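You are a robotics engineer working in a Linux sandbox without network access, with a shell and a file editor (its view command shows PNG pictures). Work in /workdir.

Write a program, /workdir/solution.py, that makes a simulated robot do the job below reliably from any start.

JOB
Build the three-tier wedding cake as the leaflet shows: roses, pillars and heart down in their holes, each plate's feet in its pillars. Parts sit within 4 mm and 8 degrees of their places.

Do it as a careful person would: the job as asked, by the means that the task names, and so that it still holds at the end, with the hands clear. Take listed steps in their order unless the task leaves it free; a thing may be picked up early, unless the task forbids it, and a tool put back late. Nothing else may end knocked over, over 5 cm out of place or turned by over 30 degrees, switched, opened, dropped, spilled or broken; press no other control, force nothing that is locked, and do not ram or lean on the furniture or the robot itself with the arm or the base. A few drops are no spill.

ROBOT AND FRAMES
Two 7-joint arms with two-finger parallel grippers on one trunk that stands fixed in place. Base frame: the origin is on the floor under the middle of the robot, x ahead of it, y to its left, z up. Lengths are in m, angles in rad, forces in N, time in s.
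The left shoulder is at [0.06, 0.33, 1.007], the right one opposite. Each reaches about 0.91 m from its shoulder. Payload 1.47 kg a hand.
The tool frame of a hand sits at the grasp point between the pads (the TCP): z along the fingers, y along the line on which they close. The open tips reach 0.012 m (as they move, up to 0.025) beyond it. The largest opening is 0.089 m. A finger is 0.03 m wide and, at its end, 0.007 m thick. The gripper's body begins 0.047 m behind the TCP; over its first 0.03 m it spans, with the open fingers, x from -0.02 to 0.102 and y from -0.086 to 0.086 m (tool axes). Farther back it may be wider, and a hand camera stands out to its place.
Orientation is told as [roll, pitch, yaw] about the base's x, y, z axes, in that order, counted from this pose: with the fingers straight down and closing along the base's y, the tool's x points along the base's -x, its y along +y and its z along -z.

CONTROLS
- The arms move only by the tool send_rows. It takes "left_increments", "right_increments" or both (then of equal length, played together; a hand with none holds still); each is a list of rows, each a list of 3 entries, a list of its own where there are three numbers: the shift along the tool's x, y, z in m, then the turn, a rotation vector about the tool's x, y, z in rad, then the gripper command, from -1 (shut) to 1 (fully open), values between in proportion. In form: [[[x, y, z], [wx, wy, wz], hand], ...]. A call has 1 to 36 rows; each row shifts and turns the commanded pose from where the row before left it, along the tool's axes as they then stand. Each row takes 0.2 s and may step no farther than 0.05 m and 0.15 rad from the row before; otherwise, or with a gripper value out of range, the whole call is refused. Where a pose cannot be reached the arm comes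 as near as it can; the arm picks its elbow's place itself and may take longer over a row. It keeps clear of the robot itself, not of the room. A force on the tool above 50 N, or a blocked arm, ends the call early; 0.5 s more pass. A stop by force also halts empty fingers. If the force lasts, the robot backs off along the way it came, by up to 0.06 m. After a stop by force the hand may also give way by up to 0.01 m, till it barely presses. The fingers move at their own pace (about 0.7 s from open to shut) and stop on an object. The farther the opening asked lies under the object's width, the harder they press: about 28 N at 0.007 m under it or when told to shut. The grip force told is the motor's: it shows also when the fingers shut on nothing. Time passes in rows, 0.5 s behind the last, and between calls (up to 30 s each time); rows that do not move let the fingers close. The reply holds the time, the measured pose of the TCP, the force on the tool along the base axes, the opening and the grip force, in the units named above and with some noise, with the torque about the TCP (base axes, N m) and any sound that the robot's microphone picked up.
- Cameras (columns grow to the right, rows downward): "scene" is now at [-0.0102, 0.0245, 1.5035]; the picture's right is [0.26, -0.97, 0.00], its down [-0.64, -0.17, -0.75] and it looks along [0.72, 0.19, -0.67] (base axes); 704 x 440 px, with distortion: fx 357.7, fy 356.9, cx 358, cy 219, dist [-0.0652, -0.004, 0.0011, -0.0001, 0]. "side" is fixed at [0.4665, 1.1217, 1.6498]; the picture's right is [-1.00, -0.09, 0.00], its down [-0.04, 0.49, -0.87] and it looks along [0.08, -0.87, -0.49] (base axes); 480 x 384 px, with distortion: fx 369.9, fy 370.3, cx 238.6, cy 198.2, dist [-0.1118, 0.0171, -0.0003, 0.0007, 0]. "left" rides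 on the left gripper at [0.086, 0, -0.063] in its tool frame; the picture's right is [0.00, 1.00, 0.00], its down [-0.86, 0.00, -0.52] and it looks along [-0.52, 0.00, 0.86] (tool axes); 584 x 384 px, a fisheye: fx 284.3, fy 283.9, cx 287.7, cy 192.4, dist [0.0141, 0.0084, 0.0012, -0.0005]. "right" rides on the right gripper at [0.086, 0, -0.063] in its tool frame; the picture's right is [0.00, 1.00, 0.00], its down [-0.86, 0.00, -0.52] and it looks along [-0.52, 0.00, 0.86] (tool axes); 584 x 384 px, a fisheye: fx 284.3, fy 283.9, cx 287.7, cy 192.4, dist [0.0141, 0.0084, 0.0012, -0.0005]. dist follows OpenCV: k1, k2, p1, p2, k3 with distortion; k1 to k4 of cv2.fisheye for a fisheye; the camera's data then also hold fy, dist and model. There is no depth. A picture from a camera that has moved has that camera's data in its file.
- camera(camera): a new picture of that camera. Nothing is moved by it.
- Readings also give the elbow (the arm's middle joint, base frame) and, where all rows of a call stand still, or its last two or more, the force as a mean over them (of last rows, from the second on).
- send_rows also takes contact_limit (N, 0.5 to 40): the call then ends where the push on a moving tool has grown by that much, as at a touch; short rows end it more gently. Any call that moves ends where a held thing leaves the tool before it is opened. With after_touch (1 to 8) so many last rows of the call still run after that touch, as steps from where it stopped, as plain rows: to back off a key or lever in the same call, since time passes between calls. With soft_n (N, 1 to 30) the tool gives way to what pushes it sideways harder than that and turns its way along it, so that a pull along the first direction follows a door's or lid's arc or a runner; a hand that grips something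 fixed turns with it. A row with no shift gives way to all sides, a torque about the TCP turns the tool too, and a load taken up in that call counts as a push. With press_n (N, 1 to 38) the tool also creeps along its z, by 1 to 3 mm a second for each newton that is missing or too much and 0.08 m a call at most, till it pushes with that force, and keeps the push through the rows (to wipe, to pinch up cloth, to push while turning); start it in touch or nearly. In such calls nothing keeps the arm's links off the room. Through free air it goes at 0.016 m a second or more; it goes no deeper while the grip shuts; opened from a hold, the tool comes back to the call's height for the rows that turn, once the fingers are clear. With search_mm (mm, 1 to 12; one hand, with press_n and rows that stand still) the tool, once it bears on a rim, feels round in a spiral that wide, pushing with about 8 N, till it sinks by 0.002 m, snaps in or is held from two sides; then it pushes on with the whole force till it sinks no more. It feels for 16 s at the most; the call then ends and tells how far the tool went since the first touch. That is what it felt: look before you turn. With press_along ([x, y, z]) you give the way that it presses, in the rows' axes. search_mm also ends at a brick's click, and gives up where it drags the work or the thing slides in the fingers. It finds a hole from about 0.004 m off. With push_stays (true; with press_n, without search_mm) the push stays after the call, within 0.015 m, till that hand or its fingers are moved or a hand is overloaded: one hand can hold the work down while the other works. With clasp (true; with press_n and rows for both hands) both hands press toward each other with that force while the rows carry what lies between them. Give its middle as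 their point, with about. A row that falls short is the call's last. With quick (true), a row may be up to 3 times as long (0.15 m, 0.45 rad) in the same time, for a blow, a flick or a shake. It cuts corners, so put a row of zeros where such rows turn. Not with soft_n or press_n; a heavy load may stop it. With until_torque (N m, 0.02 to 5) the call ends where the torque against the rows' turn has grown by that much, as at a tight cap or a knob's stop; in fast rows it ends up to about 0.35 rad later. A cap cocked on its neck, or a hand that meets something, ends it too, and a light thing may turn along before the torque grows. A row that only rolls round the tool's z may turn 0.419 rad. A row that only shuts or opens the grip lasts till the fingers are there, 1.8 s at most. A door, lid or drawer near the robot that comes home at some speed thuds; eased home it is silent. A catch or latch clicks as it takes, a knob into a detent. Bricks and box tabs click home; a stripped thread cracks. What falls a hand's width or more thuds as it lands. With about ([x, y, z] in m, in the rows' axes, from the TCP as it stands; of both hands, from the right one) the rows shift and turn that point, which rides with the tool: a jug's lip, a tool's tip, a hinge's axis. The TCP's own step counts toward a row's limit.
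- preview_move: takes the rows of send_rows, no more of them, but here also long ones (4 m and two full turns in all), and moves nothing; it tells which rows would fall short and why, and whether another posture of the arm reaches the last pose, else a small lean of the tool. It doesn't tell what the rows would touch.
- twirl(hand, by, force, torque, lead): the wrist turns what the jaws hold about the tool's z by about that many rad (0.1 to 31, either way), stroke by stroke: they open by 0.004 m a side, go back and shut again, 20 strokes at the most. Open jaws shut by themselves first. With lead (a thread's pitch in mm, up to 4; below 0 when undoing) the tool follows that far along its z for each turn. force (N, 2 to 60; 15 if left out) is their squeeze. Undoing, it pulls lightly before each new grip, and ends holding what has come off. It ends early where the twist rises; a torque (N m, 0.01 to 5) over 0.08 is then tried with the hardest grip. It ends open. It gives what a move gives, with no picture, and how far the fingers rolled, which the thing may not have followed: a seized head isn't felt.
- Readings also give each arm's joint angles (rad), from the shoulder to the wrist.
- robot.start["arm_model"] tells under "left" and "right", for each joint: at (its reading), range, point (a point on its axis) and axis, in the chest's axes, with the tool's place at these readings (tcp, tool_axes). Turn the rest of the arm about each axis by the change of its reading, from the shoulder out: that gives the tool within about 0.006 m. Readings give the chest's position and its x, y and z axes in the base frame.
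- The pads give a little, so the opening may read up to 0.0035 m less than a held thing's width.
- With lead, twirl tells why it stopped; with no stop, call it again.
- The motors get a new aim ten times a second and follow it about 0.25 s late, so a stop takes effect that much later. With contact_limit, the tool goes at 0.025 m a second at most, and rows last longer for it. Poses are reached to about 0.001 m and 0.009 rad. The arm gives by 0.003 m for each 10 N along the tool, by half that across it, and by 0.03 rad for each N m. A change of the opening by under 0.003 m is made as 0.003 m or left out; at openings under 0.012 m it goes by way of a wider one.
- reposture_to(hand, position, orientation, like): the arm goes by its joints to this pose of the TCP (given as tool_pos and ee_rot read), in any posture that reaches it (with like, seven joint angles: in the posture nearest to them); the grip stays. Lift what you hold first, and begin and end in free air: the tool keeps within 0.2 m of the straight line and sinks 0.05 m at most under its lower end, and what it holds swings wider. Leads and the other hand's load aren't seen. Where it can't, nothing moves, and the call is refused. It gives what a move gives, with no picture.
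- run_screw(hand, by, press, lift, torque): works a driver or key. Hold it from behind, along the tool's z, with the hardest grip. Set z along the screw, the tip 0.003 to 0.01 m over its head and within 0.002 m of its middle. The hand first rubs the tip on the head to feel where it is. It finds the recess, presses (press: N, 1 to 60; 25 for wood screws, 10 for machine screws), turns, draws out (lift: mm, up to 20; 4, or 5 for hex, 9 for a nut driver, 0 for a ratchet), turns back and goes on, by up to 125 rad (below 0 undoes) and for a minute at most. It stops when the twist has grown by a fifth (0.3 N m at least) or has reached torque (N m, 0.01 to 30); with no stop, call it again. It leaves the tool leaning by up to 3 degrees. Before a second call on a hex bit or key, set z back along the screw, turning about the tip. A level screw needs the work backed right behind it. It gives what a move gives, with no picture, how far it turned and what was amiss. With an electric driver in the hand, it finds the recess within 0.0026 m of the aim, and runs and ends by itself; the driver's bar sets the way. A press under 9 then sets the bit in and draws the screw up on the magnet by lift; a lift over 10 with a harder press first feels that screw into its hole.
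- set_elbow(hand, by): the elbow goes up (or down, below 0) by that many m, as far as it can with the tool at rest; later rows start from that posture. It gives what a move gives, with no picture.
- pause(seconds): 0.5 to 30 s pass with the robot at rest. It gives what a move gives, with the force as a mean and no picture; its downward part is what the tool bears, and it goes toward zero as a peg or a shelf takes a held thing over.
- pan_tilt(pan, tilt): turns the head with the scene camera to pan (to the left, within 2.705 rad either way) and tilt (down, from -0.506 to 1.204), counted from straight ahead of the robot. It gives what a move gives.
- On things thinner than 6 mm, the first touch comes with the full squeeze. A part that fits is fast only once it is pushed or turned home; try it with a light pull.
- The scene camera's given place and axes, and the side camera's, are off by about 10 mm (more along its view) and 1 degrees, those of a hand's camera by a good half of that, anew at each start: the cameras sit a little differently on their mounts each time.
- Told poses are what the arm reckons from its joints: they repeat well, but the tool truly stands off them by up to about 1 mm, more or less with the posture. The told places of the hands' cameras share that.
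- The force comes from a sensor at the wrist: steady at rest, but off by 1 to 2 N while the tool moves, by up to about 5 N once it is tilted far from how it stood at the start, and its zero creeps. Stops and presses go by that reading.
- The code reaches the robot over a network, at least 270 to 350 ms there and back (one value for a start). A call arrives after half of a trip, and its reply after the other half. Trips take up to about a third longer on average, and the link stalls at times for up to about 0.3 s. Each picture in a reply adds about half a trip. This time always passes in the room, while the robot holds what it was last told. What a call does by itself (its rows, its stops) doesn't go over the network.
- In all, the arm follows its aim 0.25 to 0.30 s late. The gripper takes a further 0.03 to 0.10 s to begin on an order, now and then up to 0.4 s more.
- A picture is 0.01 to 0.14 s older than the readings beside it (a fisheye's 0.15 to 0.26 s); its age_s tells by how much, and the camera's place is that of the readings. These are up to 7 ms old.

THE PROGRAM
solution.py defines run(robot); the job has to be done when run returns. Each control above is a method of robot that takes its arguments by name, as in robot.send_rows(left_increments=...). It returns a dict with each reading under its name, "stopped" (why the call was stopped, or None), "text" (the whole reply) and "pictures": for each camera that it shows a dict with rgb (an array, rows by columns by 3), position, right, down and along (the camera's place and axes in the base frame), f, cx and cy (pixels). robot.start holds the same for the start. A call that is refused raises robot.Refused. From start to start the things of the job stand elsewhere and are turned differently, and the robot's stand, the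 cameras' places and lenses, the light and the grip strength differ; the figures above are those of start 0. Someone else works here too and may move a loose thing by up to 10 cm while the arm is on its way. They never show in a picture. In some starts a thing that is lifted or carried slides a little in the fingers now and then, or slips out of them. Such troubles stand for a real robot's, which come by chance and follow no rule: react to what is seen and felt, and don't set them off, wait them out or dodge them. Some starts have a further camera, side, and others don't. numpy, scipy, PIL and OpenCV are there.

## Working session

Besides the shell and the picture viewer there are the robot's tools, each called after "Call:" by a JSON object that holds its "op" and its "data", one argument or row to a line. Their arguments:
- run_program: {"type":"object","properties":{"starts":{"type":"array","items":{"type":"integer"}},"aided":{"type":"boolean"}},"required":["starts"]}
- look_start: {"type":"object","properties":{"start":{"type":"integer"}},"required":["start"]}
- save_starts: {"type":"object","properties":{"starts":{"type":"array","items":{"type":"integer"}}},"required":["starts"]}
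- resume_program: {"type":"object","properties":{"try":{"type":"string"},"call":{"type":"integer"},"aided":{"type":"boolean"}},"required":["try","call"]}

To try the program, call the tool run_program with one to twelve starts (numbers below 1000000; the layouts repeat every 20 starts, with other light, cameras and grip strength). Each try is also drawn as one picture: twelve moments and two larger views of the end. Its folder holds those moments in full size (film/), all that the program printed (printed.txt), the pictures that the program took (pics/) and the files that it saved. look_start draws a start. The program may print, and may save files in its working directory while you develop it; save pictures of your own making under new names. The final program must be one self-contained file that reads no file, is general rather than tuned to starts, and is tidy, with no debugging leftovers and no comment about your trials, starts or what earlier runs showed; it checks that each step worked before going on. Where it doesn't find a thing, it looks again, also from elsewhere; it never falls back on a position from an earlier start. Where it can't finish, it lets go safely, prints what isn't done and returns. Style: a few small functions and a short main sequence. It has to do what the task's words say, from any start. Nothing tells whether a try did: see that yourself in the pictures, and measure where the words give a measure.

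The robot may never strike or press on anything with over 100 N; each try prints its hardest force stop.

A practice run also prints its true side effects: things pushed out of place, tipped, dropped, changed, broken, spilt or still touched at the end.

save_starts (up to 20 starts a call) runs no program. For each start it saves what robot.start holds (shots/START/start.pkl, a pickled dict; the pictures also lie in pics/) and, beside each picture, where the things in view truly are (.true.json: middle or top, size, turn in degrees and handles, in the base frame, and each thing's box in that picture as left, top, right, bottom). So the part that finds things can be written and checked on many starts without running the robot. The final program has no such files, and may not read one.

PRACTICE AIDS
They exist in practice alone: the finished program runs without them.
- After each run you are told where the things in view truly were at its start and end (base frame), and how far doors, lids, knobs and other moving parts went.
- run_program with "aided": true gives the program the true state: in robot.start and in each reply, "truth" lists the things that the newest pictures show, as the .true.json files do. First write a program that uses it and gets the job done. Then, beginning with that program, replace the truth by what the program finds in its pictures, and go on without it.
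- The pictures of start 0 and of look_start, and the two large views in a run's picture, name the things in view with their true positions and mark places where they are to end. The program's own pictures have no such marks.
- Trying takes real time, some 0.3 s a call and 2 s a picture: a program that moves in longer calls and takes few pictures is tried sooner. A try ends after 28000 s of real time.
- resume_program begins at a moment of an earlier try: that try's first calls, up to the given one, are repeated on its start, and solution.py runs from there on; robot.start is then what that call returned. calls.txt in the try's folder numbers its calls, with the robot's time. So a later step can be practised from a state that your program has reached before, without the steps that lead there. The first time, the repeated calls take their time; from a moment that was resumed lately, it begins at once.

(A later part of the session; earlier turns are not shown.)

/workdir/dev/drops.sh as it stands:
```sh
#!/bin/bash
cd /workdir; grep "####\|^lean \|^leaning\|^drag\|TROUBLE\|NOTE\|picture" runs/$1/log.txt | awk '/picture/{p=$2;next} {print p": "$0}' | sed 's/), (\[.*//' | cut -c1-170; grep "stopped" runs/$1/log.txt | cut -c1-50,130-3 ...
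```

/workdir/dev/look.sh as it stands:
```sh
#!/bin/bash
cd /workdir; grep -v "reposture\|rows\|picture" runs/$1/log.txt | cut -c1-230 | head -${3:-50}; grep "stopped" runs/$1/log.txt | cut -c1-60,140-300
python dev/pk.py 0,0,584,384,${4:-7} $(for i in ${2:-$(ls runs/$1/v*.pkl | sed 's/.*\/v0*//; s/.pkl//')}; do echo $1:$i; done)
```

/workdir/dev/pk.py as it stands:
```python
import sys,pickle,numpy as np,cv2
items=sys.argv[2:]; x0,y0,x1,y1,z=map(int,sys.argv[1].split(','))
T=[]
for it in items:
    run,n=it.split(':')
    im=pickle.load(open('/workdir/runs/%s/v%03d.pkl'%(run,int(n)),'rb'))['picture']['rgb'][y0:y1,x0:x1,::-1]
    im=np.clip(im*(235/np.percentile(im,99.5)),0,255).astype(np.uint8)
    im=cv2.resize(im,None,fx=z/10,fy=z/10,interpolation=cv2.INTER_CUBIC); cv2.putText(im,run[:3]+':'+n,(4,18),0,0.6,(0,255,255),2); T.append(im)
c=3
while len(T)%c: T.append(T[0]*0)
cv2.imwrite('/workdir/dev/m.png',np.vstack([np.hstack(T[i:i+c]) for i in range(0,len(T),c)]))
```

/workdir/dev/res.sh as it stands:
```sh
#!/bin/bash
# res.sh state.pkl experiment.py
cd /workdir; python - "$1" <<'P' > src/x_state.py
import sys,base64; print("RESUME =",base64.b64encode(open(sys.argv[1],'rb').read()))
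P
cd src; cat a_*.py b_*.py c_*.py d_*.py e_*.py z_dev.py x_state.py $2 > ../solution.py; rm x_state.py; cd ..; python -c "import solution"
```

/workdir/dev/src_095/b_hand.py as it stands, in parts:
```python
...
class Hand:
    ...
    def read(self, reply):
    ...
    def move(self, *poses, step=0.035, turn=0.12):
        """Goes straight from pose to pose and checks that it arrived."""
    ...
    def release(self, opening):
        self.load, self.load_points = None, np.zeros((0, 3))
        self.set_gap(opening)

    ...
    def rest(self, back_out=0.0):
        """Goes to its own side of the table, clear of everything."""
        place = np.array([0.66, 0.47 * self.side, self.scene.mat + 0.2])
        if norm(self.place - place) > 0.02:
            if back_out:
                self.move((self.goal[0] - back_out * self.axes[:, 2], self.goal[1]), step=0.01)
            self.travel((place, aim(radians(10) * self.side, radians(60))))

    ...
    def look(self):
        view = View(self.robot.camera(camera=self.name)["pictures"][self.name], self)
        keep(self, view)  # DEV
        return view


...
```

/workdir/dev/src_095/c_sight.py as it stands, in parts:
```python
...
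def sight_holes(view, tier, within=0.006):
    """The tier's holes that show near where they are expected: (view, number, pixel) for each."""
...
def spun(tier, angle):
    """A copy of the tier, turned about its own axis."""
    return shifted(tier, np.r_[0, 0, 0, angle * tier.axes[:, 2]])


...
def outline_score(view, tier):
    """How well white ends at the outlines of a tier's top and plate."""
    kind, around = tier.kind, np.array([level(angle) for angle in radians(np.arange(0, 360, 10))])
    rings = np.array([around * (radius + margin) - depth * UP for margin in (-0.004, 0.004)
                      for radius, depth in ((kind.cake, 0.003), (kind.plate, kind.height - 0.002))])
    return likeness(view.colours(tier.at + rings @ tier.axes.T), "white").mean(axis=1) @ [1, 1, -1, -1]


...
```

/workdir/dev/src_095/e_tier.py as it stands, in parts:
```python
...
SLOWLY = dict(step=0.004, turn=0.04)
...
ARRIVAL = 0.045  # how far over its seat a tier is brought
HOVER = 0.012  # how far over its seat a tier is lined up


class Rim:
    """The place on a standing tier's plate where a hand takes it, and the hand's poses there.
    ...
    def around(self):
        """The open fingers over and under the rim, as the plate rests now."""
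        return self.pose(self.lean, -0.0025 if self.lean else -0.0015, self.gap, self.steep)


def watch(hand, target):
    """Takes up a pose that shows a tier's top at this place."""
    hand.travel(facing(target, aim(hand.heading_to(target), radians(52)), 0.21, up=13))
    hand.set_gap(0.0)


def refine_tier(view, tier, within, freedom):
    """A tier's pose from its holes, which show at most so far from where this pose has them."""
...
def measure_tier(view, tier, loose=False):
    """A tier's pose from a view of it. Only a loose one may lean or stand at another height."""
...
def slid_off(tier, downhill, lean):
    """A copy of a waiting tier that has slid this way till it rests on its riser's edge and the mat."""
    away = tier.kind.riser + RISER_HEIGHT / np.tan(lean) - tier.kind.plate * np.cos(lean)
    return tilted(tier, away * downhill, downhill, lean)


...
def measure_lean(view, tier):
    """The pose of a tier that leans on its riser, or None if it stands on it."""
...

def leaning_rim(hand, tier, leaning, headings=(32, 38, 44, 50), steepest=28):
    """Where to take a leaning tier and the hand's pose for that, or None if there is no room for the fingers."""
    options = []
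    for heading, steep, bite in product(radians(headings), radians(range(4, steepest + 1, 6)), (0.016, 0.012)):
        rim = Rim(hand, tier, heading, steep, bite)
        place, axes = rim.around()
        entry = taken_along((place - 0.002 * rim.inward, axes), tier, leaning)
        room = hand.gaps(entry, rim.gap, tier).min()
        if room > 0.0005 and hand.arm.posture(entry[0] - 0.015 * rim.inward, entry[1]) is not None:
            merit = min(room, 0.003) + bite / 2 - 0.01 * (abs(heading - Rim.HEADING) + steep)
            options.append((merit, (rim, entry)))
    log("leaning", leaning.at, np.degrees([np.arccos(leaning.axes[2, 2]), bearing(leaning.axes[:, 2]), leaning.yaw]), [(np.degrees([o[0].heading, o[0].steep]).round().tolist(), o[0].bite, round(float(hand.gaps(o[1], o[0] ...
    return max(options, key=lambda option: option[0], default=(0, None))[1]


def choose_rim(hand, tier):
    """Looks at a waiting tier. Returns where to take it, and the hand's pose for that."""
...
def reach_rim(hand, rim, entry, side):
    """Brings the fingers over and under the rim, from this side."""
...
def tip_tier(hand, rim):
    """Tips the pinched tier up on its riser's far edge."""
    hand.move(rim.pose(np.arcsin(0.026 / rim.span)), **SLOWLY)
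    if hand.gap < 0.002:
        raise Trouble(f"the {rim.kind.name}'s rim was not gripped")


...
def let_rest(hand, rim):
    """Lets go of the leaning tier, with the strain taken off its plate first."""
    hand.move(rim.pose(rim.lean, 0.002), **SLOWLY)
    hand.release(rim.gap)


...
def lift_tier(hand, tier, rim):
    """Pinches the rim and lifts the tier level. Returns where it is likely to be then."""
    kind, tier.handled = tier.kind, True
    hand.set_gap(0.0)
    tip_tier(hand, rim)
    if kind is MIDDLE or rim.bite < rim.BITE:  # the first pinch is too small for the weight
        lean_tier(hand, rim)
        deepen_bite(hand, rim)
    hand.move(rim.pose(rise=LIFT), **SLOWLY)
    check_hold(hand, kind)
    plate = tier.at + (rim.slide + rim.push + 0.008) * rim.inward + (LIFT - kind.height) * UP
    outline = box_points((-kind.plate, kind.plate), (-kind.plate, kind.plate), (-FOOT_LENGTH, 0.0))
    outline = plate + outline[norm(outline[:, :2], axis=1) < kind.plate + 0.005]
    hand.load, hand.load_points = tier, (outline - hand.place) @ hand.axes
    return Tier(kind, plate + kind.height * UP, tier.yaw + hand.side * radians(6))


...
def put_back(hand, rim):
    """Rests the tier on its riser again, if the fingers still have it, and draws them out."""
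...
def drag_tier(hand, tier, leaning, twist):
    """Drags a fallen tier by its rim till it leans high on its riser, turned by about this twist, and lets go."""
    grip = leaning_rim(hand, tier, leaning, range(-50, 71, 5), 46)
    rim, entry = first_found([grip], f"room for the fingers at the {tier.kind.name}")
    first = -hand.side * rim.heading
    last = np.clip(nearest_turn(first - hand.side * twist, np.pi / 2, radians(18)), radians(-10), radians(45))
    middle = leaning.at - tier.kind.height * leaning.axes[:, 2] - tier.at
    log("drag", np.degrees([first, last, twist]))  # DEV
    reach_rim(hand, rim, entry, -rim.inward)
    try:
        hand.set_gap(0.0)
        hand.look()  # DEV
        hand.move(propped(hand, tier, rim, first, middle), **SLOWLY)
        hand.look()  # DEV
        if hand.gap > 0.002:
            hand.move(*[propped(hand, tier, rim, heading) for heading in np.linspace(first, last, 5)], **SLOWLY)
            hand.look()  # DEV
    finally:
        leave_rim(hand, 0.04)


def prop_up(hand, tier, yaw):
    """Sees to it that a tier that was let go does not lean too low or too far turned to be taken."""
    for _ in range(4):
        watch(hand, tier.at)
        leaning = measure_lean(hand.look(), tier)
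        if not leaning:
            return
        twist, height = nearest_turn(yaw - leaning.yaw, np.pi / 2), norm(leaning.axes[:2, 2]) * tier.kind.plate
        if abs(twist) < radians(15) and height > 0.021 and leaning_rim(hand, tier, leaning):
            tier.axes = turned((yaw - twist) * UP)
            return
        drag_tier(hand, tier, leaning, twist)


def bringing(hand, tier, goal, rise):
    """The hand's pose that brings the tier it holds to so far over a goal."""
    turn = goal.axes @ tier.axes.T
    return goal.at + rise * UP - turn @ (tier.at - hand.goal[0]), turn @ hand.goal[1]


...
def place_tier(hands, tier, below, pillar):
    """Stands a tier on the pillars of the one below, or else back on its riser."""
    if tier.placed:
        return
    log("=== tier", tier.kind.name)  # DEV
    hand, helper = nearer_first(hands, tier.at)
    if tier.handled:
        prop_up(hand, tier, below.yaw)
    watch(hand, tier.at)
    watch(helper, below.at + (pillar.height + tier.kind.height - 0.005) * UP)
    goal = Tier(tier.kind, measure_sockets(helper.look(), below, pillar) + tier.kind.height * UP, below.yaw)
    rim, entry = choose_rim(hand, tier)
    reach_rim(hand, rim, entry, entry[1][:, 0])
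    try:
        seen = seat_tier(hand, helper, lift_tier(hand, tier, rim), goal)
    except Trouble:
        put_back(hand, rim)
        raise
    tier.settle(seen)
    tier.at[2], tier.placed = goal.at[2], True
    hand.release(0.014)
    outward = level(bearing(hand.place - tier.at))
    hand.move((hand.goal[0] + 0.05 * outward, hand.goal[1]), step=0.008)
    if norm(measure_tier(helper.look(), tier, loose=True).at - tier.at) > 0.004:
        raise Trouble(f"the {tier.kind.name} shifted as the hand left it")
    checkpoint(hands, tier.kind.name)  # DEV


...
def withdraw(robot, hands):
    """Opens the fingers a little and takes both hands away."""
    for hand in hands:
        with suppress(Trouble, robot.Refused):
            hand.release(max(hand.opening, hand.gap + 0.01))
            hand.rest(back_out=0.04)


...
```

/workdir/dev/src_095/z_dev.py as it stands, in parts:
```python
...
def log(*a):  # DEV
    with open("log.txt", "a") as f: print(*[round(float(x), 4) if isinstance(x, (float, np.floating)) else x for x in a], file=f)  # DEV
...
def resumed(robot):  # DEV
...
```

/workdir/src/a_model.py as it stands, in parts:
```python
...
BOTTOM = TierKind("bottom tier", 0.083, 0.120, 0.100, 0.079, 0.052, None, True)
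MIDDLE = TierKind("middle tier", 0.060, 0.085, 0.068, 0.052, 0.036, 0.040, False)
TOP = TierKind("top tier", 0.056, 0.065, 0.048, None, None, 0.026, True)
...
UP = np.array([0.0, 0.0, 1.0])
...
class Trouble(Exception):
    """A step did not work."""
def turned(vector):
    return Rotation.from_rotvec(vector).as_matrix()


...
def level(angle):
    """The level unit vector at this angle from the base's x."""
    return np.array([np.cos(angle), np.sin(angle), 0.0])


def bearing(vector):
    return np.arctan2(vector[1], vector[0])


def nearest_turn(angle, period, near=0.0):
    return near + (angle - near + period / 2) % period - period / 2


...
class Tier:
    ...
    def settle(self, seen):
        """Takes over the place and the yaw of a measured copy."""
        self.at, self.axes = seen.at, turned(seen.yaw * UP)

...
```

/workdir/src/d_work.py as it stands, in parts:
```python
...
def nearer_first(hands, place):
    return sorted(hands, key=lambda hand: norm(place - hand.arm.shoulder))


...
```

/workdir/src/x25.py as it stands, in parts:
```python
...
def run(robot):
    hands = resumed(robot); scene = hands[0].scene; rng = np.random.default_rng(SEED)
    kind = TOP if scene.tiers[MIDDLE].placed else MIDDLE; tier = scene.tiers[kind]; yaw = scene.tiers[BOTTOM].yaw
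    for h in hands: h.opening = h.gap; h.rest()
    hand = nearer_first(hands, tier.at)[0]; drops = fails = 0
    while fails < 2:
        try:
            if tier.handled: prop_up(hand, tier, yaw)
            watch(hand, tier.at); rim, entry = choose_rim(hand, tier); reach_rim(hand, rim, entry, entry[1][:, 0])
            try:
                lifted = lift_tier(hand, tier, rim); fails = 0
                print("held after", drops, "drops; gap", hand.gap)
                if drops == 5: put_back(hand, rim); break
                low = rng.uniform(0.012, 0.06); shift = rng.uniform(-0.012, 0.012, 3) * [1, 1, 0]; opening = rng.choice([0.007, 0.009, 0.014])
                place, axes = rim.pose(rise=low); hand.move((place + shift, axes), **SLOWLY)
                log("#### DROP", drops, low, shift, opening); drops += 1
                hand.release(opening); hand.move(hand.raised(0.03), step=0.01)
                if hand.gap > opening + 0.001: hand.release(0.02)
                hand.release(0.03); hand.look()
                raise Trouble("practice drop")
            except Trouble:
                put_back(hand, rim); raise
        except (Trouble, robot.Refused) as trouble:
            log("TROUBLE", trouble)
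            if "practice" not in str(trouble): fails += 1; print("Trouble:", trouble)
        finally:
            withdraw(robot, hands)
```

```bash
cd /workdir && awk '/=== tier top/{f=1} f' runs/096_start27342/log.txt | grep -v "reposture\|rows\|^search\|^tiers" | cut -c1-200 | awk '/picture/{p=$2;next} {print p": "$0}' | head -50; grep -h "NOTE" runs/096_*/log.txt
```

```text
: === tier top tier
116: sockets 0.8619 [ 0.9 -1.2 46. ]
117: measured top tier [ 0.8513 -0.207   0.8185] [0.     0.     1.6532] 1 0.0
117: garland 0.0026 0.5219
120: measured top tier [0.7782 0.0468 1.0944] [0.     0.     1.8959] 1 0.0
120: garland 0.0021 3.1502
120:   held [-71.5 -53.6  34.9]
121: measured top tier [0.7862 0.0501 1.0596] [0.     0.     1.8959] 1 0.0
121: garland 0.0021 -0.6322
121:   held [-69.8 -53.8  35.5]
121: TROUBLE practice: put back the top tier
129: CHECKPOINT pink rose 1049.8
129: CHECKPOINT long pillar 1049.8
129: CHECKPOINT yellow rose 1049.8
129: CHECKPOINT short pillar 1049.8
129: === tier top tier
130: lean 1.1776 -0.062 [ 0.8388 -0.1482  0.8105] [ 17.5 102. ]
130: measured top tier [ 0.8343 -0.1489  0.8101] [-17.1846  -3.3131   2.1582] 1 0.0001
130: garland 0.0019 -3.3924
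130: leaning [ 0.8343 -0.1489  0.8101] [ 17.5    102.      -0.6256] [([25.0, 22.0], 0.016, 1.7), ([45.0, 10.0], 0.016, 0.6), ([40.0, 10.0], 0.012, 1.6)]
130: drag [25.     27.5215  2.5215]
135: lean 0.6145 -0.0458 [ 0.9201 -0.1806  0.808 ] [14.5 21. ]
135: measured top tier [ 0.9194 -0.1807  0.8079] [-4.9388 13.6339  2.1635] 1 0.0
135: garland 0.0028 -19.2658
135: leaning [ 0.9194 -0.1807  0.8079] [ 14.5     21.     -17.9945] [([25.0, 16.0], 0.016, 3.5), ([30.0, 22.0], 0.016, 7.0), ([30.0, 16.0], 0.016, 1.5)]
135: drag [25.     44.8904 19.8904]
139: lean 0.5584 0.012 [ 0.9214 -0.1758  0.8076] [14. 24.]
139: TROUBLE the top tier is not where it should be
147: CHECKPOINT pink rose 1169.5
147: CHECKPOINT long pillar 1169.5
147: CHECKPOINT yellow rose 1169.5
147: CHECKPOINT short pillar 1169.5
147: === tier top tier
148: lean 0.568 0.0158 [ 0.9214 -0.1758  0.8076] [14. 24.]
148: measured top tier [ 0.9203 -0.1799  0.8073] [-3.7346 13.547  17.0893] 1 0.0001
148: garland 0.0026 9.2012
148: leaning [ 0.9203 -0.1799  0.8073] [14.     24.     26.4489] [([25.0, 16.0], 0.016, 3.2), ([30.0, 22.0], 0.016, 7.4), ([30.0, 16.0], 0.016, 1.5)]
148: drag [ 25.      0.447 -24.553]
152: lean 0.5923 0.0187 [ 0.9214 -0.1758  0.8076] [14. 24.]
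152: TROUBLE the top tier is not where it should be
160: CHECKPOINT pink rose 1251.7
160: CHECKPOINT long pillar 1251.7
160: CHECKPOINT yellow rose 1251.7
160: CHECKPOINT short pillar 1251.7
160: === tier top tier
161: lean 0.5746 0.0049 [ 0.9214 -0.1758  0.8076] [14. 24.]
161: TROUBLE the top tier is not where it should be
169: CHECKPOINT pink rose 1299.8
169: CHECKPOINT long pillar 1299.8
169: CHECKPOINT yellow rose 1299.8
NOTE firm True 0.0081
NOTE firm True 0.0111
NOTE firm True 0.0081
NOTE firm True 0.0062
NOTE firm True 0.0081
NOTE firm True 0.0111
NOTE firm True 0.0081
```

```bash
cd /workdir && python dev/pk.py 0,0,584,384,7 $(for i in 117 118 119 121 122 130 131 132 133 134 135 136; do echo 096_start27342:$i; done); awk '/=== tier top/{f++} f==1||f==2' runs/096_start27342/log.txt | grep -v "reposture\|^search\|^tiers" | sed 's/err.*F /F /' | cut -c1-130 | awk '/tier top/{n++} n==1' | sed -n '14,45p'
```

```text
right rows 10 at [ 0.8581 -0.2777  0.7709] F [0.2 0.8 0. ] gap 0.0269 t 957.1 G 0.2 
   picture 118 right
right rows 1 at [ 0.8604 -0.2792  0.7755] F [2.9 0.1 4.4] gap 0.0083 t 959.0 G 27.7 
right rows 12 at [ 0.8524 -0.2756  0.7938] F [-0.2  0.3  0.6] gap 0.0038 t 962.2 G 25.7 
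right rows 8 at [ 0.8526 -0.2811  0.8141] F [ 0.1  0.9 -1. ] gap 0.0038 t 964.7 G 26.1 
right rows 18 at [ 0.8525 -0.2814  1.0399] F [-0.3  0.5 -1.2] gap 0.0038 t 969.2 G 26.6 
right rows 20 at [ 0.794  -0.0309  1.0404] F [ 0.3  0.5 -1.2] gap 0.0038 t 974.1 G 25.6 
   picture 119 right
   picture 120 left
measured top tier [0.7782 0.0468 1.0944] [0.     0.     1.8959] 1 0.0
garland 0.0021 3.1502
  held [-71.5 -53.6  34.9]
right rows 9 at [ 0.7964 -0.0274  1.0056] F [ 0.   0.7 -1.3] gap 0.0038 t 977.8 G 26.8 
   picture 121 left
measured top tier [0.7862 0.0501 1.0596] [0.     0.     1.8959] 1 0.0
garland 0.0021 -0.6322
  held [-69.8 -53.8  35.5]
right rows 1 at [ 0.7967 -0.0271  1.0058] F [ 0.1  0.4 -0.9] gap 0.0038 t 979.3 G 25.8 
right rows 5 at [ 0.7967 -0.027   1.0397] F [ 0.2  0.7 -1.1] gap 0.0038 t 981.2 G 26.2 
right rows 36 at [ 0.8536 -0.2803  0.8285] F [-0.2  0.8 -1.2] gap 0.0038 t 989.7 G 26.1 
right rows 1 at [ 0.8533 -0.2806  0.815 ] F [ 0.1  0.6 -1.1] gap 0.0038 t 990.7 G 25.7 
right rows 8 at [ 0.8535 -0.2751  0.7942] F [-0.1  1.2  0.4] gap 0.0038 t 993.2 G 25.7 
right rows 4 at [ 0.8552 -0.2622  0.7935] F [-0.1  1.   0.8] gap 0.0038 t 994.8 G 26.5 
right rows 4 at [ 0.856  -0.2497  0.7927] F [0.1 0.6 0.7] gap 0.0038 t 996.5 G 26.1 
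right rows 1 at [ 0.856  -0.2494  0.7929] F [-0.2  0.6  0. ] gap 0.0122 t 997.7 G 0.1 
right rows 2 at [ 0.8573 -0.2482  0.7915] F [-0.3  0.8  0.3] gap 0.0122 t 999.0 G 0.0 
right rows 5 at [ 0.8709 -0.2681  0.7992] F [-0.3  0.7  0.3] gap 0.0122 t 1000.9 G 0.0 
right rows 7 at [ 0.8717 -0.2696  0.8997] F [-0.3  1.   0.2] gap 0.0122 t 1003.3 G 0.1 
TROUBLE practice: put back the top tier
   picture 122 left
   picture 123 right
left rows 1 at [0.6722 0.0955 1.1109] F [-0.6 -0.1 -0.9] gap 0.0099 t 1006.0 G 0.1 
```

View /workdir/dev/m.png

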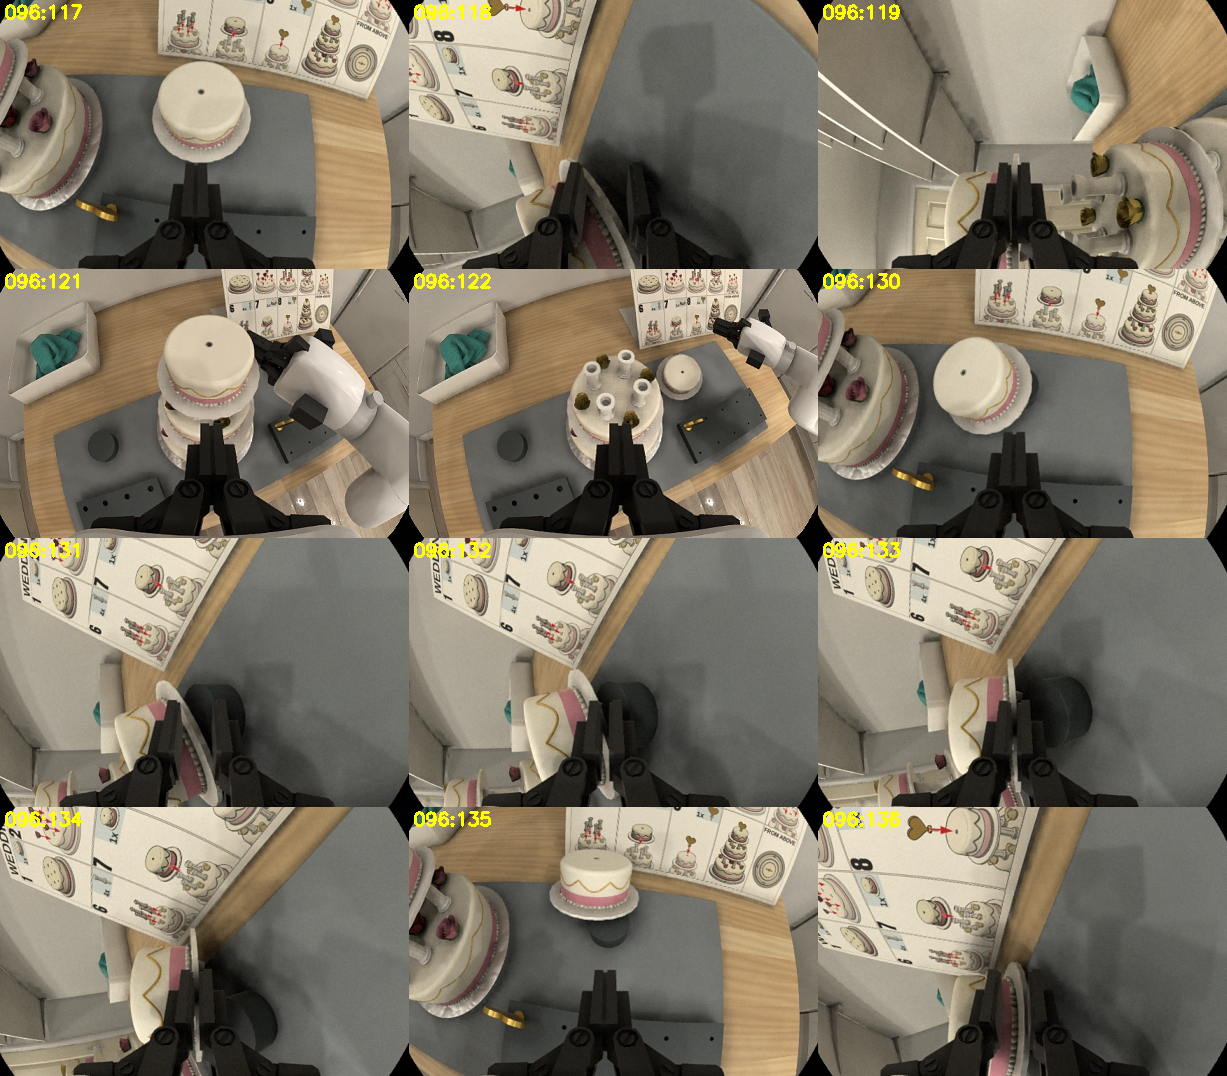

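```bash
cd /workdir && diff <(sed -n '/^def put_back/,/^def bringing/p' dev/src_090/e_tier.py) /dev/null | sed 's/^< //' | head -30; sed -n '/^def measure_lean/,/^def reach_rim/p' dev/src_090/e_tier.py; grep -n "CHECKPOINT" runs/096_start27342/log.txt | head -6; grep -n "CHECKPOINT" runs/096_start186240/log.txt | head -12; ls runs/096_start27342/*.pkl | grep state
```

```text
1,18d0
def put_back(hand, rim):
    """Rests the tier on its riser again, if the fingers still have it, and draws them out."""
    hand.set_gap(0.0)
    if hand.gap > 0.002:
        if hand.load:
            hand.carry(hand.raised(ARRIVAL - HOVER))
            hand.carry(rim.pose(rise=LIFT))
        if not rim.lean:
            tip_tier(hand, rim)
            lean_tier(hand, rim)
        let_rest(hand, rim)
        hand.move(rim.around(), **SLOWLY)
    hand.release(rim.gap)
    hand.move((hand.goal[0] + 0.027 * hand.goal[1][:, 0], hand.goal[1]), step=0.006)
    hand.move(hand.raised(0.1), step=0.015)


def bringing(hand, tier, goal, rise):
def measure_lean(view, tier):
    """The pose of a tier that leans on its riser, or None if it stands on it."""
    poses = [slid_off(tier, level(radians(angle)), radians(lean))
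             for angle, lean in product(range(0, 360, 3), np.arange(11, 26, 0.5))]
    best = max([tier] + poses, key=lambda pose: outline_score(view, pose))
    log("lean", outline_score(view, best), outline_score(view, tier), best.at, np.degrees([np.arccos(best.axes[2, 2]), bearing(best.axes[:, 2])]))  # DEV
    if best is tier:
        return None
    sightings = sight_holes(view, best, 0.012)
    if not sightings:
        raise Trouble(f"the {tier.kind.name} is not at its riser any more")
    return fit_tier(best, sightings, np.array([0.005, 0.005, 0.002, 0.03, 0.03, 0.2]))


def choose_rim(hand, tier):
    """Looks at a waiting tier. Returns where to take it, and the hand's pose for that."""
    view = hand.look()
    leaning = tier.handled and measure_lean(view, tier)
    if not leaning:
        tier.settle(measure_tier(view, tier))
        rim = Rim(hand, tier)
        return rim, rim.around()
    options, tilt = [], leaning.axes @ turned(-leaning.yaw * UP)
    for heading, steep, bite in product(radians((32, 38, 44, 50)), radians((4, 10, 16, 22, 28)), (0.016, 0.012)):
        rim = Rim(hand, tier, heading, steep, bite)
        place, axes = rim.around()
        entry = leaning.at + tilt @ (place - tier.at - 0.002 * rim.inward), tilt @ axes
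        gaps = hand.gaps(entry, rim.gap, tier)
        if gaps[0] > 0.002 and gaps.min() > -0.004 and hand.arm.posture(*entry) is not None:
            options.append((min(gaps.min(), 0.002) + bite / 2 - 0.01 * (heading + steep), rim, entry))
    if not options:
        raise Trouble(f"the {tier.kind.name} lies too low for the fingers")
    log("leaning", leaning.at, np.degrees([np.arccos(leaning.axes[2, 2]), bearing(leaning.axes[:, 2]), leaning.yaw]), [(np.degrees([o[1].heading, o[1].steep]).round().tolist(), o[1].bite, round(float(hand.gaps(o[2], o[1].gap, tier).min()) * 1e3, 1)) for o in sorted(options, key=lambda o: -o[0])[:3]])  # DEV
    return max(options, key=lambda option: option[0])[1:]


def reach_rim(hand, rim, entry):
215:CHECKPOINT pink rose 249.7
398:CHECKPOINT long pillar 452.8
507:CHECKPOINT pink rose 594.7
508:CHECKPOINT long pillar 594.7
568:CHECKPOINT middle tier 672.4
669:CHECKPOINT yellow rose 803.5
217:CHECKPOINT pink rose 247.2
317:CHECKPOINT long pillar 375.2
426:CHECKPOINT pink rose 518.5
427:CHECKPOINT long pillar 518.5
487:CHECKPOINT middle tier 596.0
588:CHECKPOINT yellow rose 726.8
687:CHECKPOINT short pillar 839.3
771:CHECKPOINT pink rose 952.5
772:CHECKPOINT long pillar 952.5
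773:CHECKPOINT yellow rose 952.5
774:CHECKPOINT short pillar 952.5
840:CHECKPOINT top tier 1023.6
runs/096_start27342/state_long_pillar.pkl
runs/096_start27342/state_middle_tier.pkl
runs/096_start27342/state_pink_rose.pkl
runs/096_start27342/state_short_pillar.pkl
runs/096_start27342/state_yellow_rose.pkl
```

```bash
cd /workdir && grep -m1 "CHECKPOINT short" runs/096_start27342/log.txt; grep " 839.3 s\| 839.[0-9] s" runs/096_start186240/calls.txt; T=$(grep -m1 "CHECKPOINT short" runs/096_start27342/log.txt | awk '{print $4}'); grep -A1 " $T s" runs/096_start27342/calls.txt
python - <<'E'
p='src/e_tier.py'; s=open(p).read()
old=s[s.index("        if not rim.lean:\n            tip_tier"):s.index("        hand.move(rim.around(), **SLOWLY)\n    leave_rim")]
new='''        if rim.lean:
            let_rest(hand, rim)
        else:
            rim.slide = -CREEP
            tip_tier(hand, rim)
            hand.release(rim.gap)
'''
s=s.replace(old,new).replace("(rim.slide + rim.push + 0.008)","(rim.slide + rim.push + CREEP)")
s=s.replace("HOVER = 0.012  # how far over its seat a tier is lined up\n","HOVER = 0.012  # how far over its seat a tier is lined up\nCREEP = 0.008  # how far a plate gives way as it is pinched\n")
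open(p,'w').write(s)
E
cat > src/x26.py <<'E'
def run(robot):
    hands = resumed(robot); scene = hands[0].scene
    kind = TOP if scene.tiers[MIDDLE].placed else MIDDLE; tier = scene.tiers[kind]; yaw = scene.tiers[BOTTOM].yaw
    for h in hands: h.opening = h.gap; h.rest()
    hand = nearer_first(hands, tier.at)[0]
    try:
        for cycle in range(4):
            log("#### cycle", cycle)
            watch(hand, tier.at); rim, entry = choose_rim(hand, tier); print(cycle, "lean" if rim.bite < rim.BITE else "flat", tier.at.round(4), np.degrees(tier.yaw).round(1))
            if cycle == 3: break
            reach_rim(hand, rim, entry, entry[1][:, 0])
            try:
                lift_tier(hand, tier, rim); hand.look()
            finally:
                put_back(hand, rim); hand.look()
    except (Trouble, robot.Refused) as trouble:
        print("Trouble:", trouble); log("TROUBLE", trouble)
    withdraw(robot, hands)
E
dev/res.sh runs/096_start27342/state_short_pillar.pkl x26.py
```

```text
CHECKPOINT short pillar 933.0
492 839.3 s send_rows
493 839.6 s camera
531 933.0 s send_rows
532 933.4 s camera
```

Call:
{"op": "resume_program", "data": {
  "try": "096_start27342",
  "call": 532
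}}

```text
start 27342: the program ran to its end; ended at 1087 s after 90 calls; force stops 0; side effects: none; picture: runs/097_start27342/film.png
truly, at the start (base frame, m): bottom cake tier middle [0.784, 0.051, 0.779], turned -88.0 degrees; pink sugar rose middle [0.645, -0.358, 0.762], turned -88.0 degrees; pink sugar rose middle [0.644, -0.298, 0.762], turned -88.0 degrees; pink sugar rose middle [0.642, -0.238, 0.762], turned -88.0 degrees; pink sugar rose middle [0.64, -0.178, 0.762], turned -88.0 degrees; large red sugar rose middle [0.639, -0.118, 0.765], turned -88.0 degrees; long pillar middle [0.684, 0.223, 0.783], turned -88.0 degrees; long pillar middle [0.682, 0.285, 0.783], turned -88.0 degrees; long pillar middle [0.68, 0.347, 0.783], turned -88.0 degrees; long pillar middle [0.679, 0.409, 0.783], turned -88.0 degrees; middle cake tier middle [0.821, 0.317, 0.79], turned -88.0 degrees; small yellow sugar rose middle [0.715, -0.356, 0.76], turned -88.0 degrees; small yellow sugar rose middle [0.714, -0.296, 0.76], turned -88.0 degrees; small yellow sugar rose middle [0.712, -0.236, 0.76], turned -88.0 degrees; small yellow sugar rose middle [0.71, -0.176, 0.76], turned -88.0 degrees; short pillar middle [0.619, 0.221, 0.773], turned -88.0 degrees
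truly, at the end (base frame, m): bottom cake tier middle [0.784, 0.051, 0.779], turned -88.0 degrees; pink sugar rose middle [0.705, 0.049, 0.822], turned -91.0 degrees; pink sugar rose middle [0.786, -0.028, 0.822], turned -92.0 degrees; pink sugar rose middle [0.782, 0.131, 0.822], turned -88.0 degrees; pink sugar rose middle [0.863, 0.053, 0.822], turned -88.0 degrees; long pillar middle [0.746, 0.086, 0.843], turned -87.0 degrees; long pillar middle [0.748, 0.013, 0.843], turned -87.0 degrees; long pillar middle [0.82, 0.089, 0.843], turned -88.0 degrees; long pillar middle [0.822, 0.015, 0.843], turned -86.0 degrees; middle cake tier middle [0.784, 0.05, 0.913], turned -88.0 degrees; small yellow sugar rose middle [0.732, 0.049, 0.945], turned -92.0 degrees; small yellow sugar rose middle [0.786, -0.002, 0.945], turned -89.0 degrees; small yellow sugar rose middle [0.783, 0.103, 0.945], turned -87.0 degrees; small yellow sugar rose middle [0.836, 0.052, 0.945], turned -88.0 degrees; short pillar middle [0.758, 0.075, 0.958], turned -87.0 degrees; short pillar middle [0.76, 0.024, 0.958], turned -87.0 degrees
0 flat [ 0.8513 -0.2069  0.8185] 2.2
1 flat [ 0.8489 -0.2031  0.8185] -3.8
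2 flat [ 0.8537 -0.202   0.8185] -21.6
3 flat [ 0.847  -0.2038  0.8185] -24.3
```

```bash
cd /workdir && python - <<'E'
p='src/e_tier.py'; s=open(p).read()
old=s[s.index("def measure_lean("):s.index("def leaning_rim(")]
new='''def measure_lean(hand, tier):
    """Looks at a tier that was let go. Returns its pose if it leans on its riser, or None if it stands on it."""
    best, poses = tier, [slid_off(tier, level(radians(angle)), radians(lean))
                         for angle, lean in product(range(0, 360, 3), np.arange(11, 26, 0.5))]
    for _ in range(2):  # the second look is aimed at what the first has found
        watch(hand, best.at)
        view = hand.look()
        best = max([tier] + poses, key=lambda pose: outline_score(view, pose))
        log("lean", outline_score(view, best), outline_score(view, tier), best.at, np.degrees([np.arccos(best.axes[2, 2]), bearing(best.axes[:, 2])]))  # DEV
        if best is tier:
            return None
    spins = [spun(best, radians(angle)) for angle in (0, 15, -15, 30, -30, 45)]
    best = max(spins, key=lambda pose: len(sight_holes(view, pose, 0.012)))
    return refine_tier(view, best, 0.012, (0.005, 0.005, 0.002, 0.03, 0.03, 0.2))


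'''
s=s.replace(old,new)
old=s[s.index("def choose_rim("):s.index("def reach_rim(")]
s=s.replace(old,"")
old=s[s.index("def prop_up("):s.index("def bringing(")]
new='''def choose_rim(hand, tier, yaw):
    """Looks at a waiting tier. Returns where to take it, and the hand's pose for that.

    One that leans too low, or is turned too far from this yaw, is dragged into a better place first.
    """
    for _ in range(5):
        leaning = tier.handled and measure_lean(hand, tier)
        if not leaning:
            tier.settle(measure_tier(hand.look(), tier))
            rim = Rim(hand, tier)
            return rim, rim.around()
        twist, height = nearest_turn(yaw - leaning.yaw, np.pi / 2), norm(leaning.axes[:2, 2]) * tier.kind.plate
        if abs(twist) < radians(15) and height > 0.021 and (grip := leaning_rim(hand, tier, leaning)):
            tier.axes = turned((yaw - twist) * UP)
            return grip
        drag_tier(hand, tier, leaning, twist)
    raise Trouble(f"the {tier.kind.name} could not be propped up")


'''
s=s.replace(old,new)
s=s.replace('''    if tier.handled:
        prop_up(hand, tier, below.yaw)
''','').replace("choose_rim(hand, tier)\n    reach_rim","choose_rim(hand, tier, below.yaw)\n    reach_rim")
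open(p,'w').write(s)
p='src/x25.py'; s=open(p).read()
s=s.replace("            if tier.handled: prop_up(hand, tier, yaw)\n","").replace("choose_rim(hand, tier)","choose_rim(hand, tier, yaw)"); open(p,'w').write(s)
p='src/x26.py'; s=open(p).read(); s=s.replace("choose_rim(hand, tier)","choose_rim(hand, tier, yaw)"); open(p,'w').write(s)
E
dev/res.sh runs/088_start186240/state_long_pillar.pkl x25.py
```

```text
(no output)
```

Call:
{"op": "resume_program", "data": {
  "try": "088_start186240",
  "call": 220
}}

```text
start 186240: the program ran to its end; ended at 587 s after 136 calls; force stops 0; side effects: none; picture: runs/098_start186240/film.png
truly, at the start (base frame, m): bottom cake tier middle [0.777, 0.056, 0.779], turned -90.0 degrees; pink sugar rose middle [0.626, -0.348, 0.762], turned -90.0 degrees; pink sugar rose middle [0.626, -0.288, 0.762], turned -90.0 degrees; pink sugar rose middle [0.626, -0.228, 0.762], turned -90.0 degrees; pink sugar rose middle [0.627, -0.168, 0.762], turned -90.0 degrees; large red sugar rose middle [0.627, -0.108, 0.765], turned -90.0 degrees; long pillar middle [0.683, 0.232, 0.783], turned -90.0 degrees; long pillar middle [0.683, 0.294, 0.783], turned -90.0 degrees; long pillar middle [0.683, 0.356, 0.783], turned -90.0 degrees; long pillar middle [0.683, 0.418, 0.783], turned -90.0 degrees; middle cake tier middle [0.823, 0.321, 0.79], turned -90.0 degrees; small yellow sugar rose middle [0.696, -0.348, 0.76], turned -90.0 degrees; small yellow sugar rose middle [0.696, -0.288, 0.76], turned -90.0 degrees; small yellow sugar rose middle [0.696, -0.228, 0.76], turned -90.0 degrees; small yellow sugar rose middle [0.697, -0.168, 0.76], turned -90.0 degrees; short pillar middle [0.618, 0.232, 0.773],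 turned -90.0 degrees
truly, at the end (base frame, m): bottom cake tier middle [0.779, 0.056, 0.779], turned -90.0 degrees; pink sugar rose middle [0.7, 0.057, 0.822], turned -90.0 degrees; pink sugar rose middle [0.779, -0.022, 0.822], turned -91.0 degrees; pink sugar rose middle [0.78, 0.136, 0.822], turned -93.0 degrees; pink sugar rose middle [0.858, 0.056, 0.822], turned -93.0 degrees; large red sugar rose middle [0.779, 0.057, 0.825], turned -90.0 degrees; long pillar middle [0.815, 0.02, 0.843], turned -115.0 degrees; long pillar middle [0.816, 0.093, 0.843], turned -91.0 degrees; long pillar middle [0.741, 0.02, 0.843], turned -91.0 degrees; long pillar middle [0.743, 0.094, 0.843], turned -91.0 degrees; middle cake tier middle [0.869, 0.249, 0.781], turned -60.0 degrees; small yellow sugar rose middle [0.696, -0.348, 0.76], turned -90.0 degrees; small yellow sugar rose middle [0.697, -0.288, 0.76], turned -90.0 degrees; small yellow sugar rose middle [0.697, -0.228, 0.76], turned -90.0 degrees; small yellow sugar rose middle [0.698, -0.168, 0.76], turned -90.0 degrees; short pillar middle [0.62, 0.232, 0.773], turned -90.0 degrees
held after 0 drops; gap 0.004
Trouble: the left arm did not arrive (out of reach)
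Trouble: the left arm did not arrive (stopped in row 4 (left hand): the held thing left the tool; the commanded pose is now the measured one)
```

```bash
cd /workdir && dev/drops.sh 098_start186240; grep -B8 "TROUBLE the left" runs/098_start186240/log.txt | sed 's/q \[.*\] F/F/' | cut -c1-150;  dev/look.sh 098_start186240 "" 0 7 >/dev/null
```

```text
4: #### DROP 0 0.0366 [ 0.0108 -0.0085  0.    ] 0.007
5: TROUBLE practice drop
6: lean 1.1177 0.0096 [0.8461 0.2378 0.8153] [ 12. -75.]
7: lean 1.1335 0.0733 [0.8461 0.2378 0.8153] [ 12. -75.]
7: leaning [0.8476 0.2377 0.8148] [ 12.3468 -72.6131   8.5328] [([20.0, 46.0], 0.016, 2.7
7: drag [-20.     -10.      -8.7005]
12: lean 1.0101 0.1143 [0.8955 0.3142 0.8177] [14. -6.]
13: lean 1.2024 0.0596 [0.8955 0.3142 0.8177] [14. -6.]
13: leaning [0.9023 0.3128 0.8144] [18.7012 -9.618  13.9988] [([-32.0, 16.0], 0.012, 5.7)]
13: TROUBLE the left arm did not arrive (out of reach)
14: lean 1.1613 0.195 [0.8955 0.3142 0.8177] [14. -6.]
15: lean 1.1742 0.0717 [0.8955 0.3142 0.8177] [14. -6.]
15: leaning [0.9022 0.3128 0.8144] [18.7775 -9.5983 13.9854] [([-32.0, 16.0], 0.012, 5.8)]
18: TROUBLE the left arm did not arrive (stopped in row 4 (left hand): the held thing left the tool; the commanded pose is now the measured one)
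left rows 4 at [0.831  0.3646 0.8156] err [-0.1276.2] gap 0.0 t 570.9 G 21.8 stopped in row 4 (left hand): the held thing left the tool; the commanded pose is now the measured one
TROUBLE the left arm did not arrive (stopped in roasured one)
leaning [0.9023 0.3128 0.8144] [18.7012 -9.618  13.9988] [([-32.0, 16.0], 0.012, 5.7)]
left rows 1 at [0.7754 0.3166 0.8852] err [ 0.0823  0.0677 -0.1347] F [ 0.3  1.6 -0.3] gap 0.016 t 494.8 G 0.0 
left rows 2 at [0.7152 0.3179 0.9014] err [-0.1318  0.0669 -0.0702] F [ 0.1  1.7 -0.5] gap 0.016 t 496.3 G 0.0 
left reposture [0.7584 0.3703 0.9016] err [-0.2673 -0.4851  0.1298] q [-0.62  0.62  0.64  1.91  0.27 -0.07 -0.15] dq 0.04 gap 0.016 t 498.0 
left reposture [0.802  0.4239 0.902 ] err [-0.0028  0.1628  0.5298] q [-0.63  0.78  0.59  1.55  0.64  0.31 -0.18] dq 0.0 gap 0.016 t 499.5 
left reposture [0.8451 0.4773 0.9018] err [-0.2384  0.6108  0.3298] q [-0.6   1.02  0.48  1.09  0.74  0.68  0.14] dq 0.01 gap 0.016 t 501.1 
left rows 2 at [0.8933 0.44   0.8705] err [-0.0852 -0.7517 -0.9702] F [-0.2  1.3 -0.5] gap 0.016 t 502.5 G 0.0 
left rows 7 at [0.8913 0.4404 0.7802] err [-2.0852 -0.3517  8.7298] F [-0.2  0.9 -0.2] gap 0.016 t 504.8 G 0.1 
TROUBLE the left arm did not arrive (out of reach)
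--
   picture 18 left
left rows 1 at [0.8317 0.3608 0.7888] err [ 0.1606 -0.3547  0.1624] F [ 0.2  1.4 -0.5] gap 0.004 t 566.0 G 26.5 
left rows 4 at [0.8311 0.3639 0.797 ] err [-0.1464  0.0216 -0.4169] F [-0.4  1.6 -2.1] gap 0.004 t 567.6 G 26.1 
left rows 4 at [0.8314 0.3655 0.8014] err [0.2724 0.5172 0.4797] F [ 0.2  2.  -1.5] gap 0.004 t 569.2 G 26.3 
left rows 4 at [0.831  0.3646 0.8156] err [-0.1276 -0.3828 -0.3203] F [-0.1  1.8 -0.2] gap 0.0 t 570.9 G 21.8 stopped in row 4 (left hand): the held t
left rows 1 at [0.8312 0.3648 0.8156] err [0.2 0.2 0. ] F [-0.2  1.8 -0.5] gap 0.012 t 572.1 G 0.2 
left rows 5 at [0.8494 0.3838 0.8149] err [-0.3217 -0.2546 -0.565 ] F [ 0.1  1.6 -0.6] gap 0.012 t 573.9 G 0.2 
left rows 7 at [0.8496 0.384  0.9153] err [0.0392 0.0727 0.1175] F [-0.5  1.9 -0.5] gap 0.012 t 576.1 G 0.1 
TROUBLE the left arm did not arrive (stopped in row 4 (left hand): the held thing left the tool; the commanded pose is now the measured one)
```

View /workdir/dev/m.png

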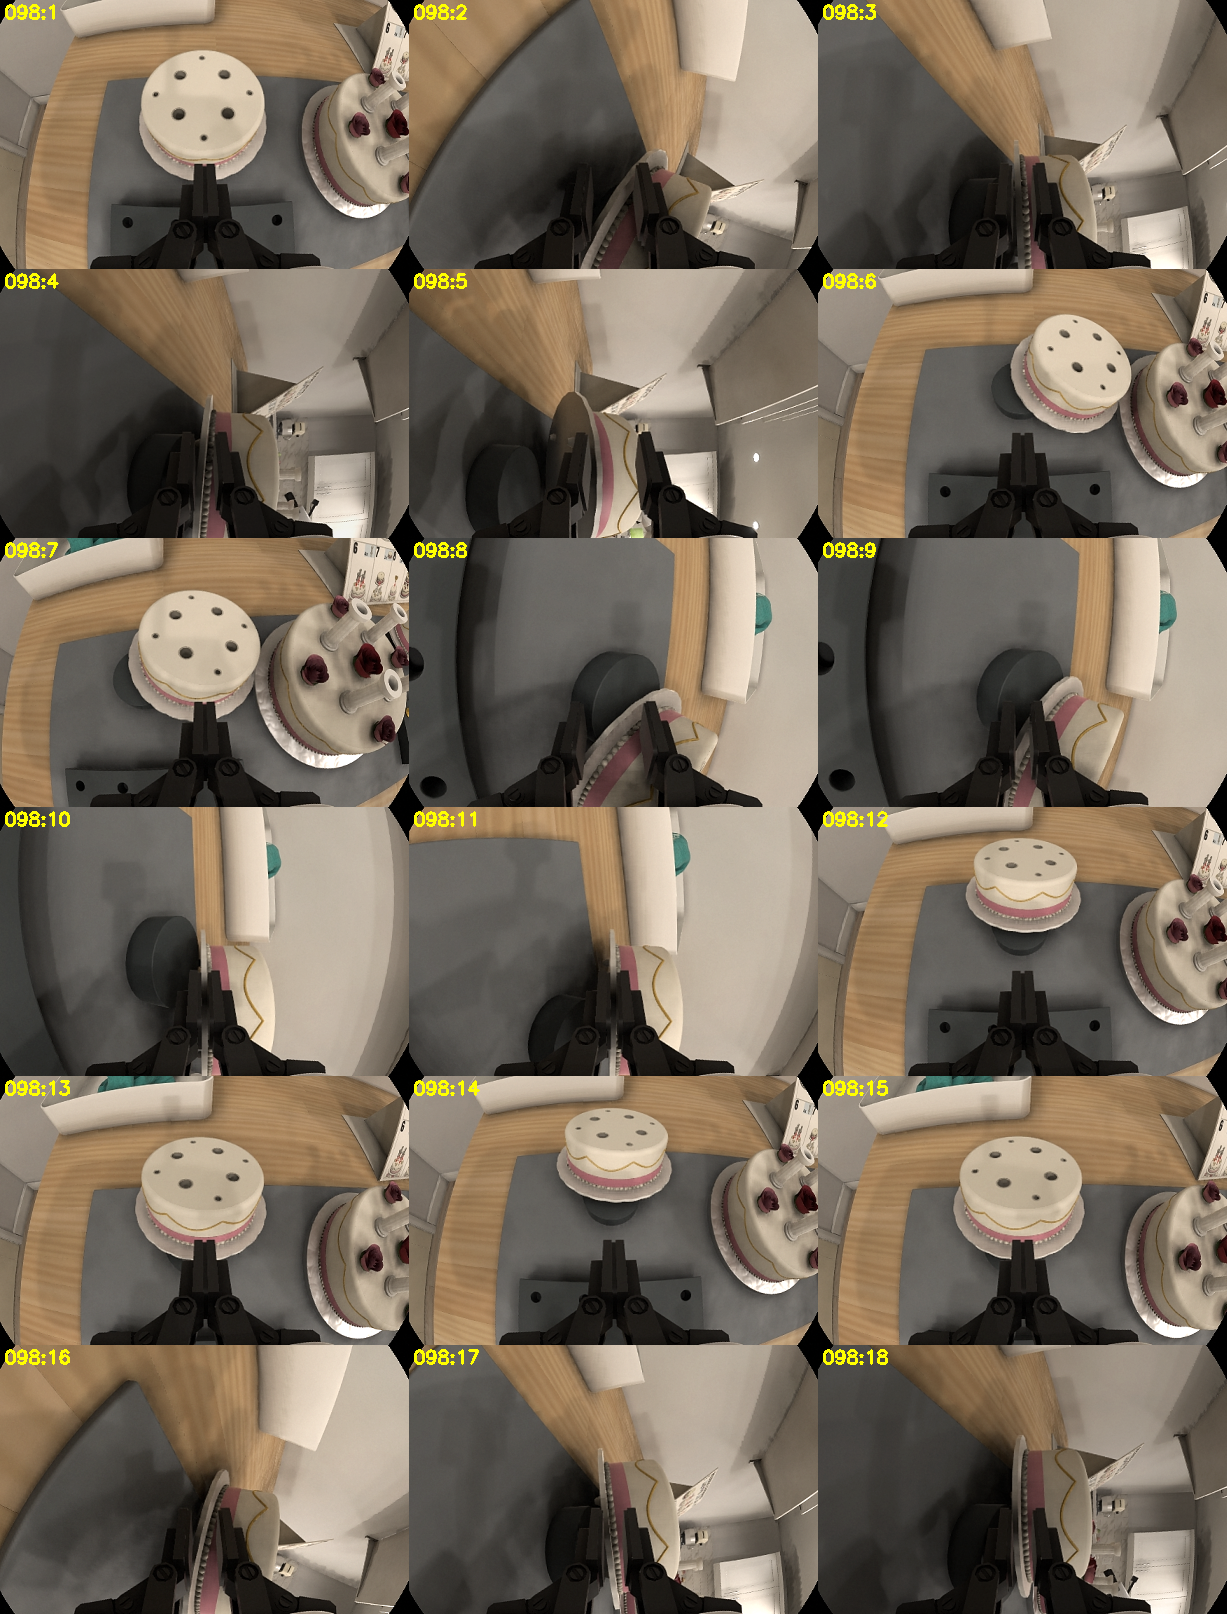

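```bash
cd /workdir && python - <<'E'
p='src/e_tier.py'; s=open(p).read()
old=s[s.index("def choose_rim("):s.index("def bringing(")]
new='''def leans_well(hand, leaning):
    """Whether a tier's raised rim is high enough, and on the side where the hand can lift it."""
    normal = leaning.axes[:, 2]
    return norm(normal[:2]) * leaning.kind.plate > 0.021 and radians(35) < -hand.side * bearing(normal) < radians(95)


def choose_rim(hand, tier, yaw):
    """Looks at a waiting tier. Returns where to take it, and the hand's pose for that.

    One that leans badly, or is turned too far from this yaw, is dragged into a better place first.
    """
    for _ in range(6):
        leaning = tier.handled and measure_lean(hand, tier)
        if not leaning:
            tier.settle(measure_tier(hand.look(), tier))
            rim = Rim(hand, tier)
            return rim, rim.around()
        twist = nearest_turn(yaw - leaning.yaw, np.pi / 2)
        if abs(twist) < radians(15) and leans_well(hand, leaning) and (grip := leaning_rim(hand, tier, leaning)):
            tier.axes = turned((yaw - twist) * UP)
            return grip
        drag_tier(hand, tier, leaning, twist)
    raise Trouble(f"the {tier.kind.name} could not be propped up")


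'''
s=s.replace(old,new)
s=s.replace("radians(18)), radians(-10), radians(45))","radians(25)), radians(15), radians(45))")
open(p,'w').write(s)
E
dev/res.sh runs/088_start186240/state_long_pillar.pkl x25.py
```

```text
(no output)
```

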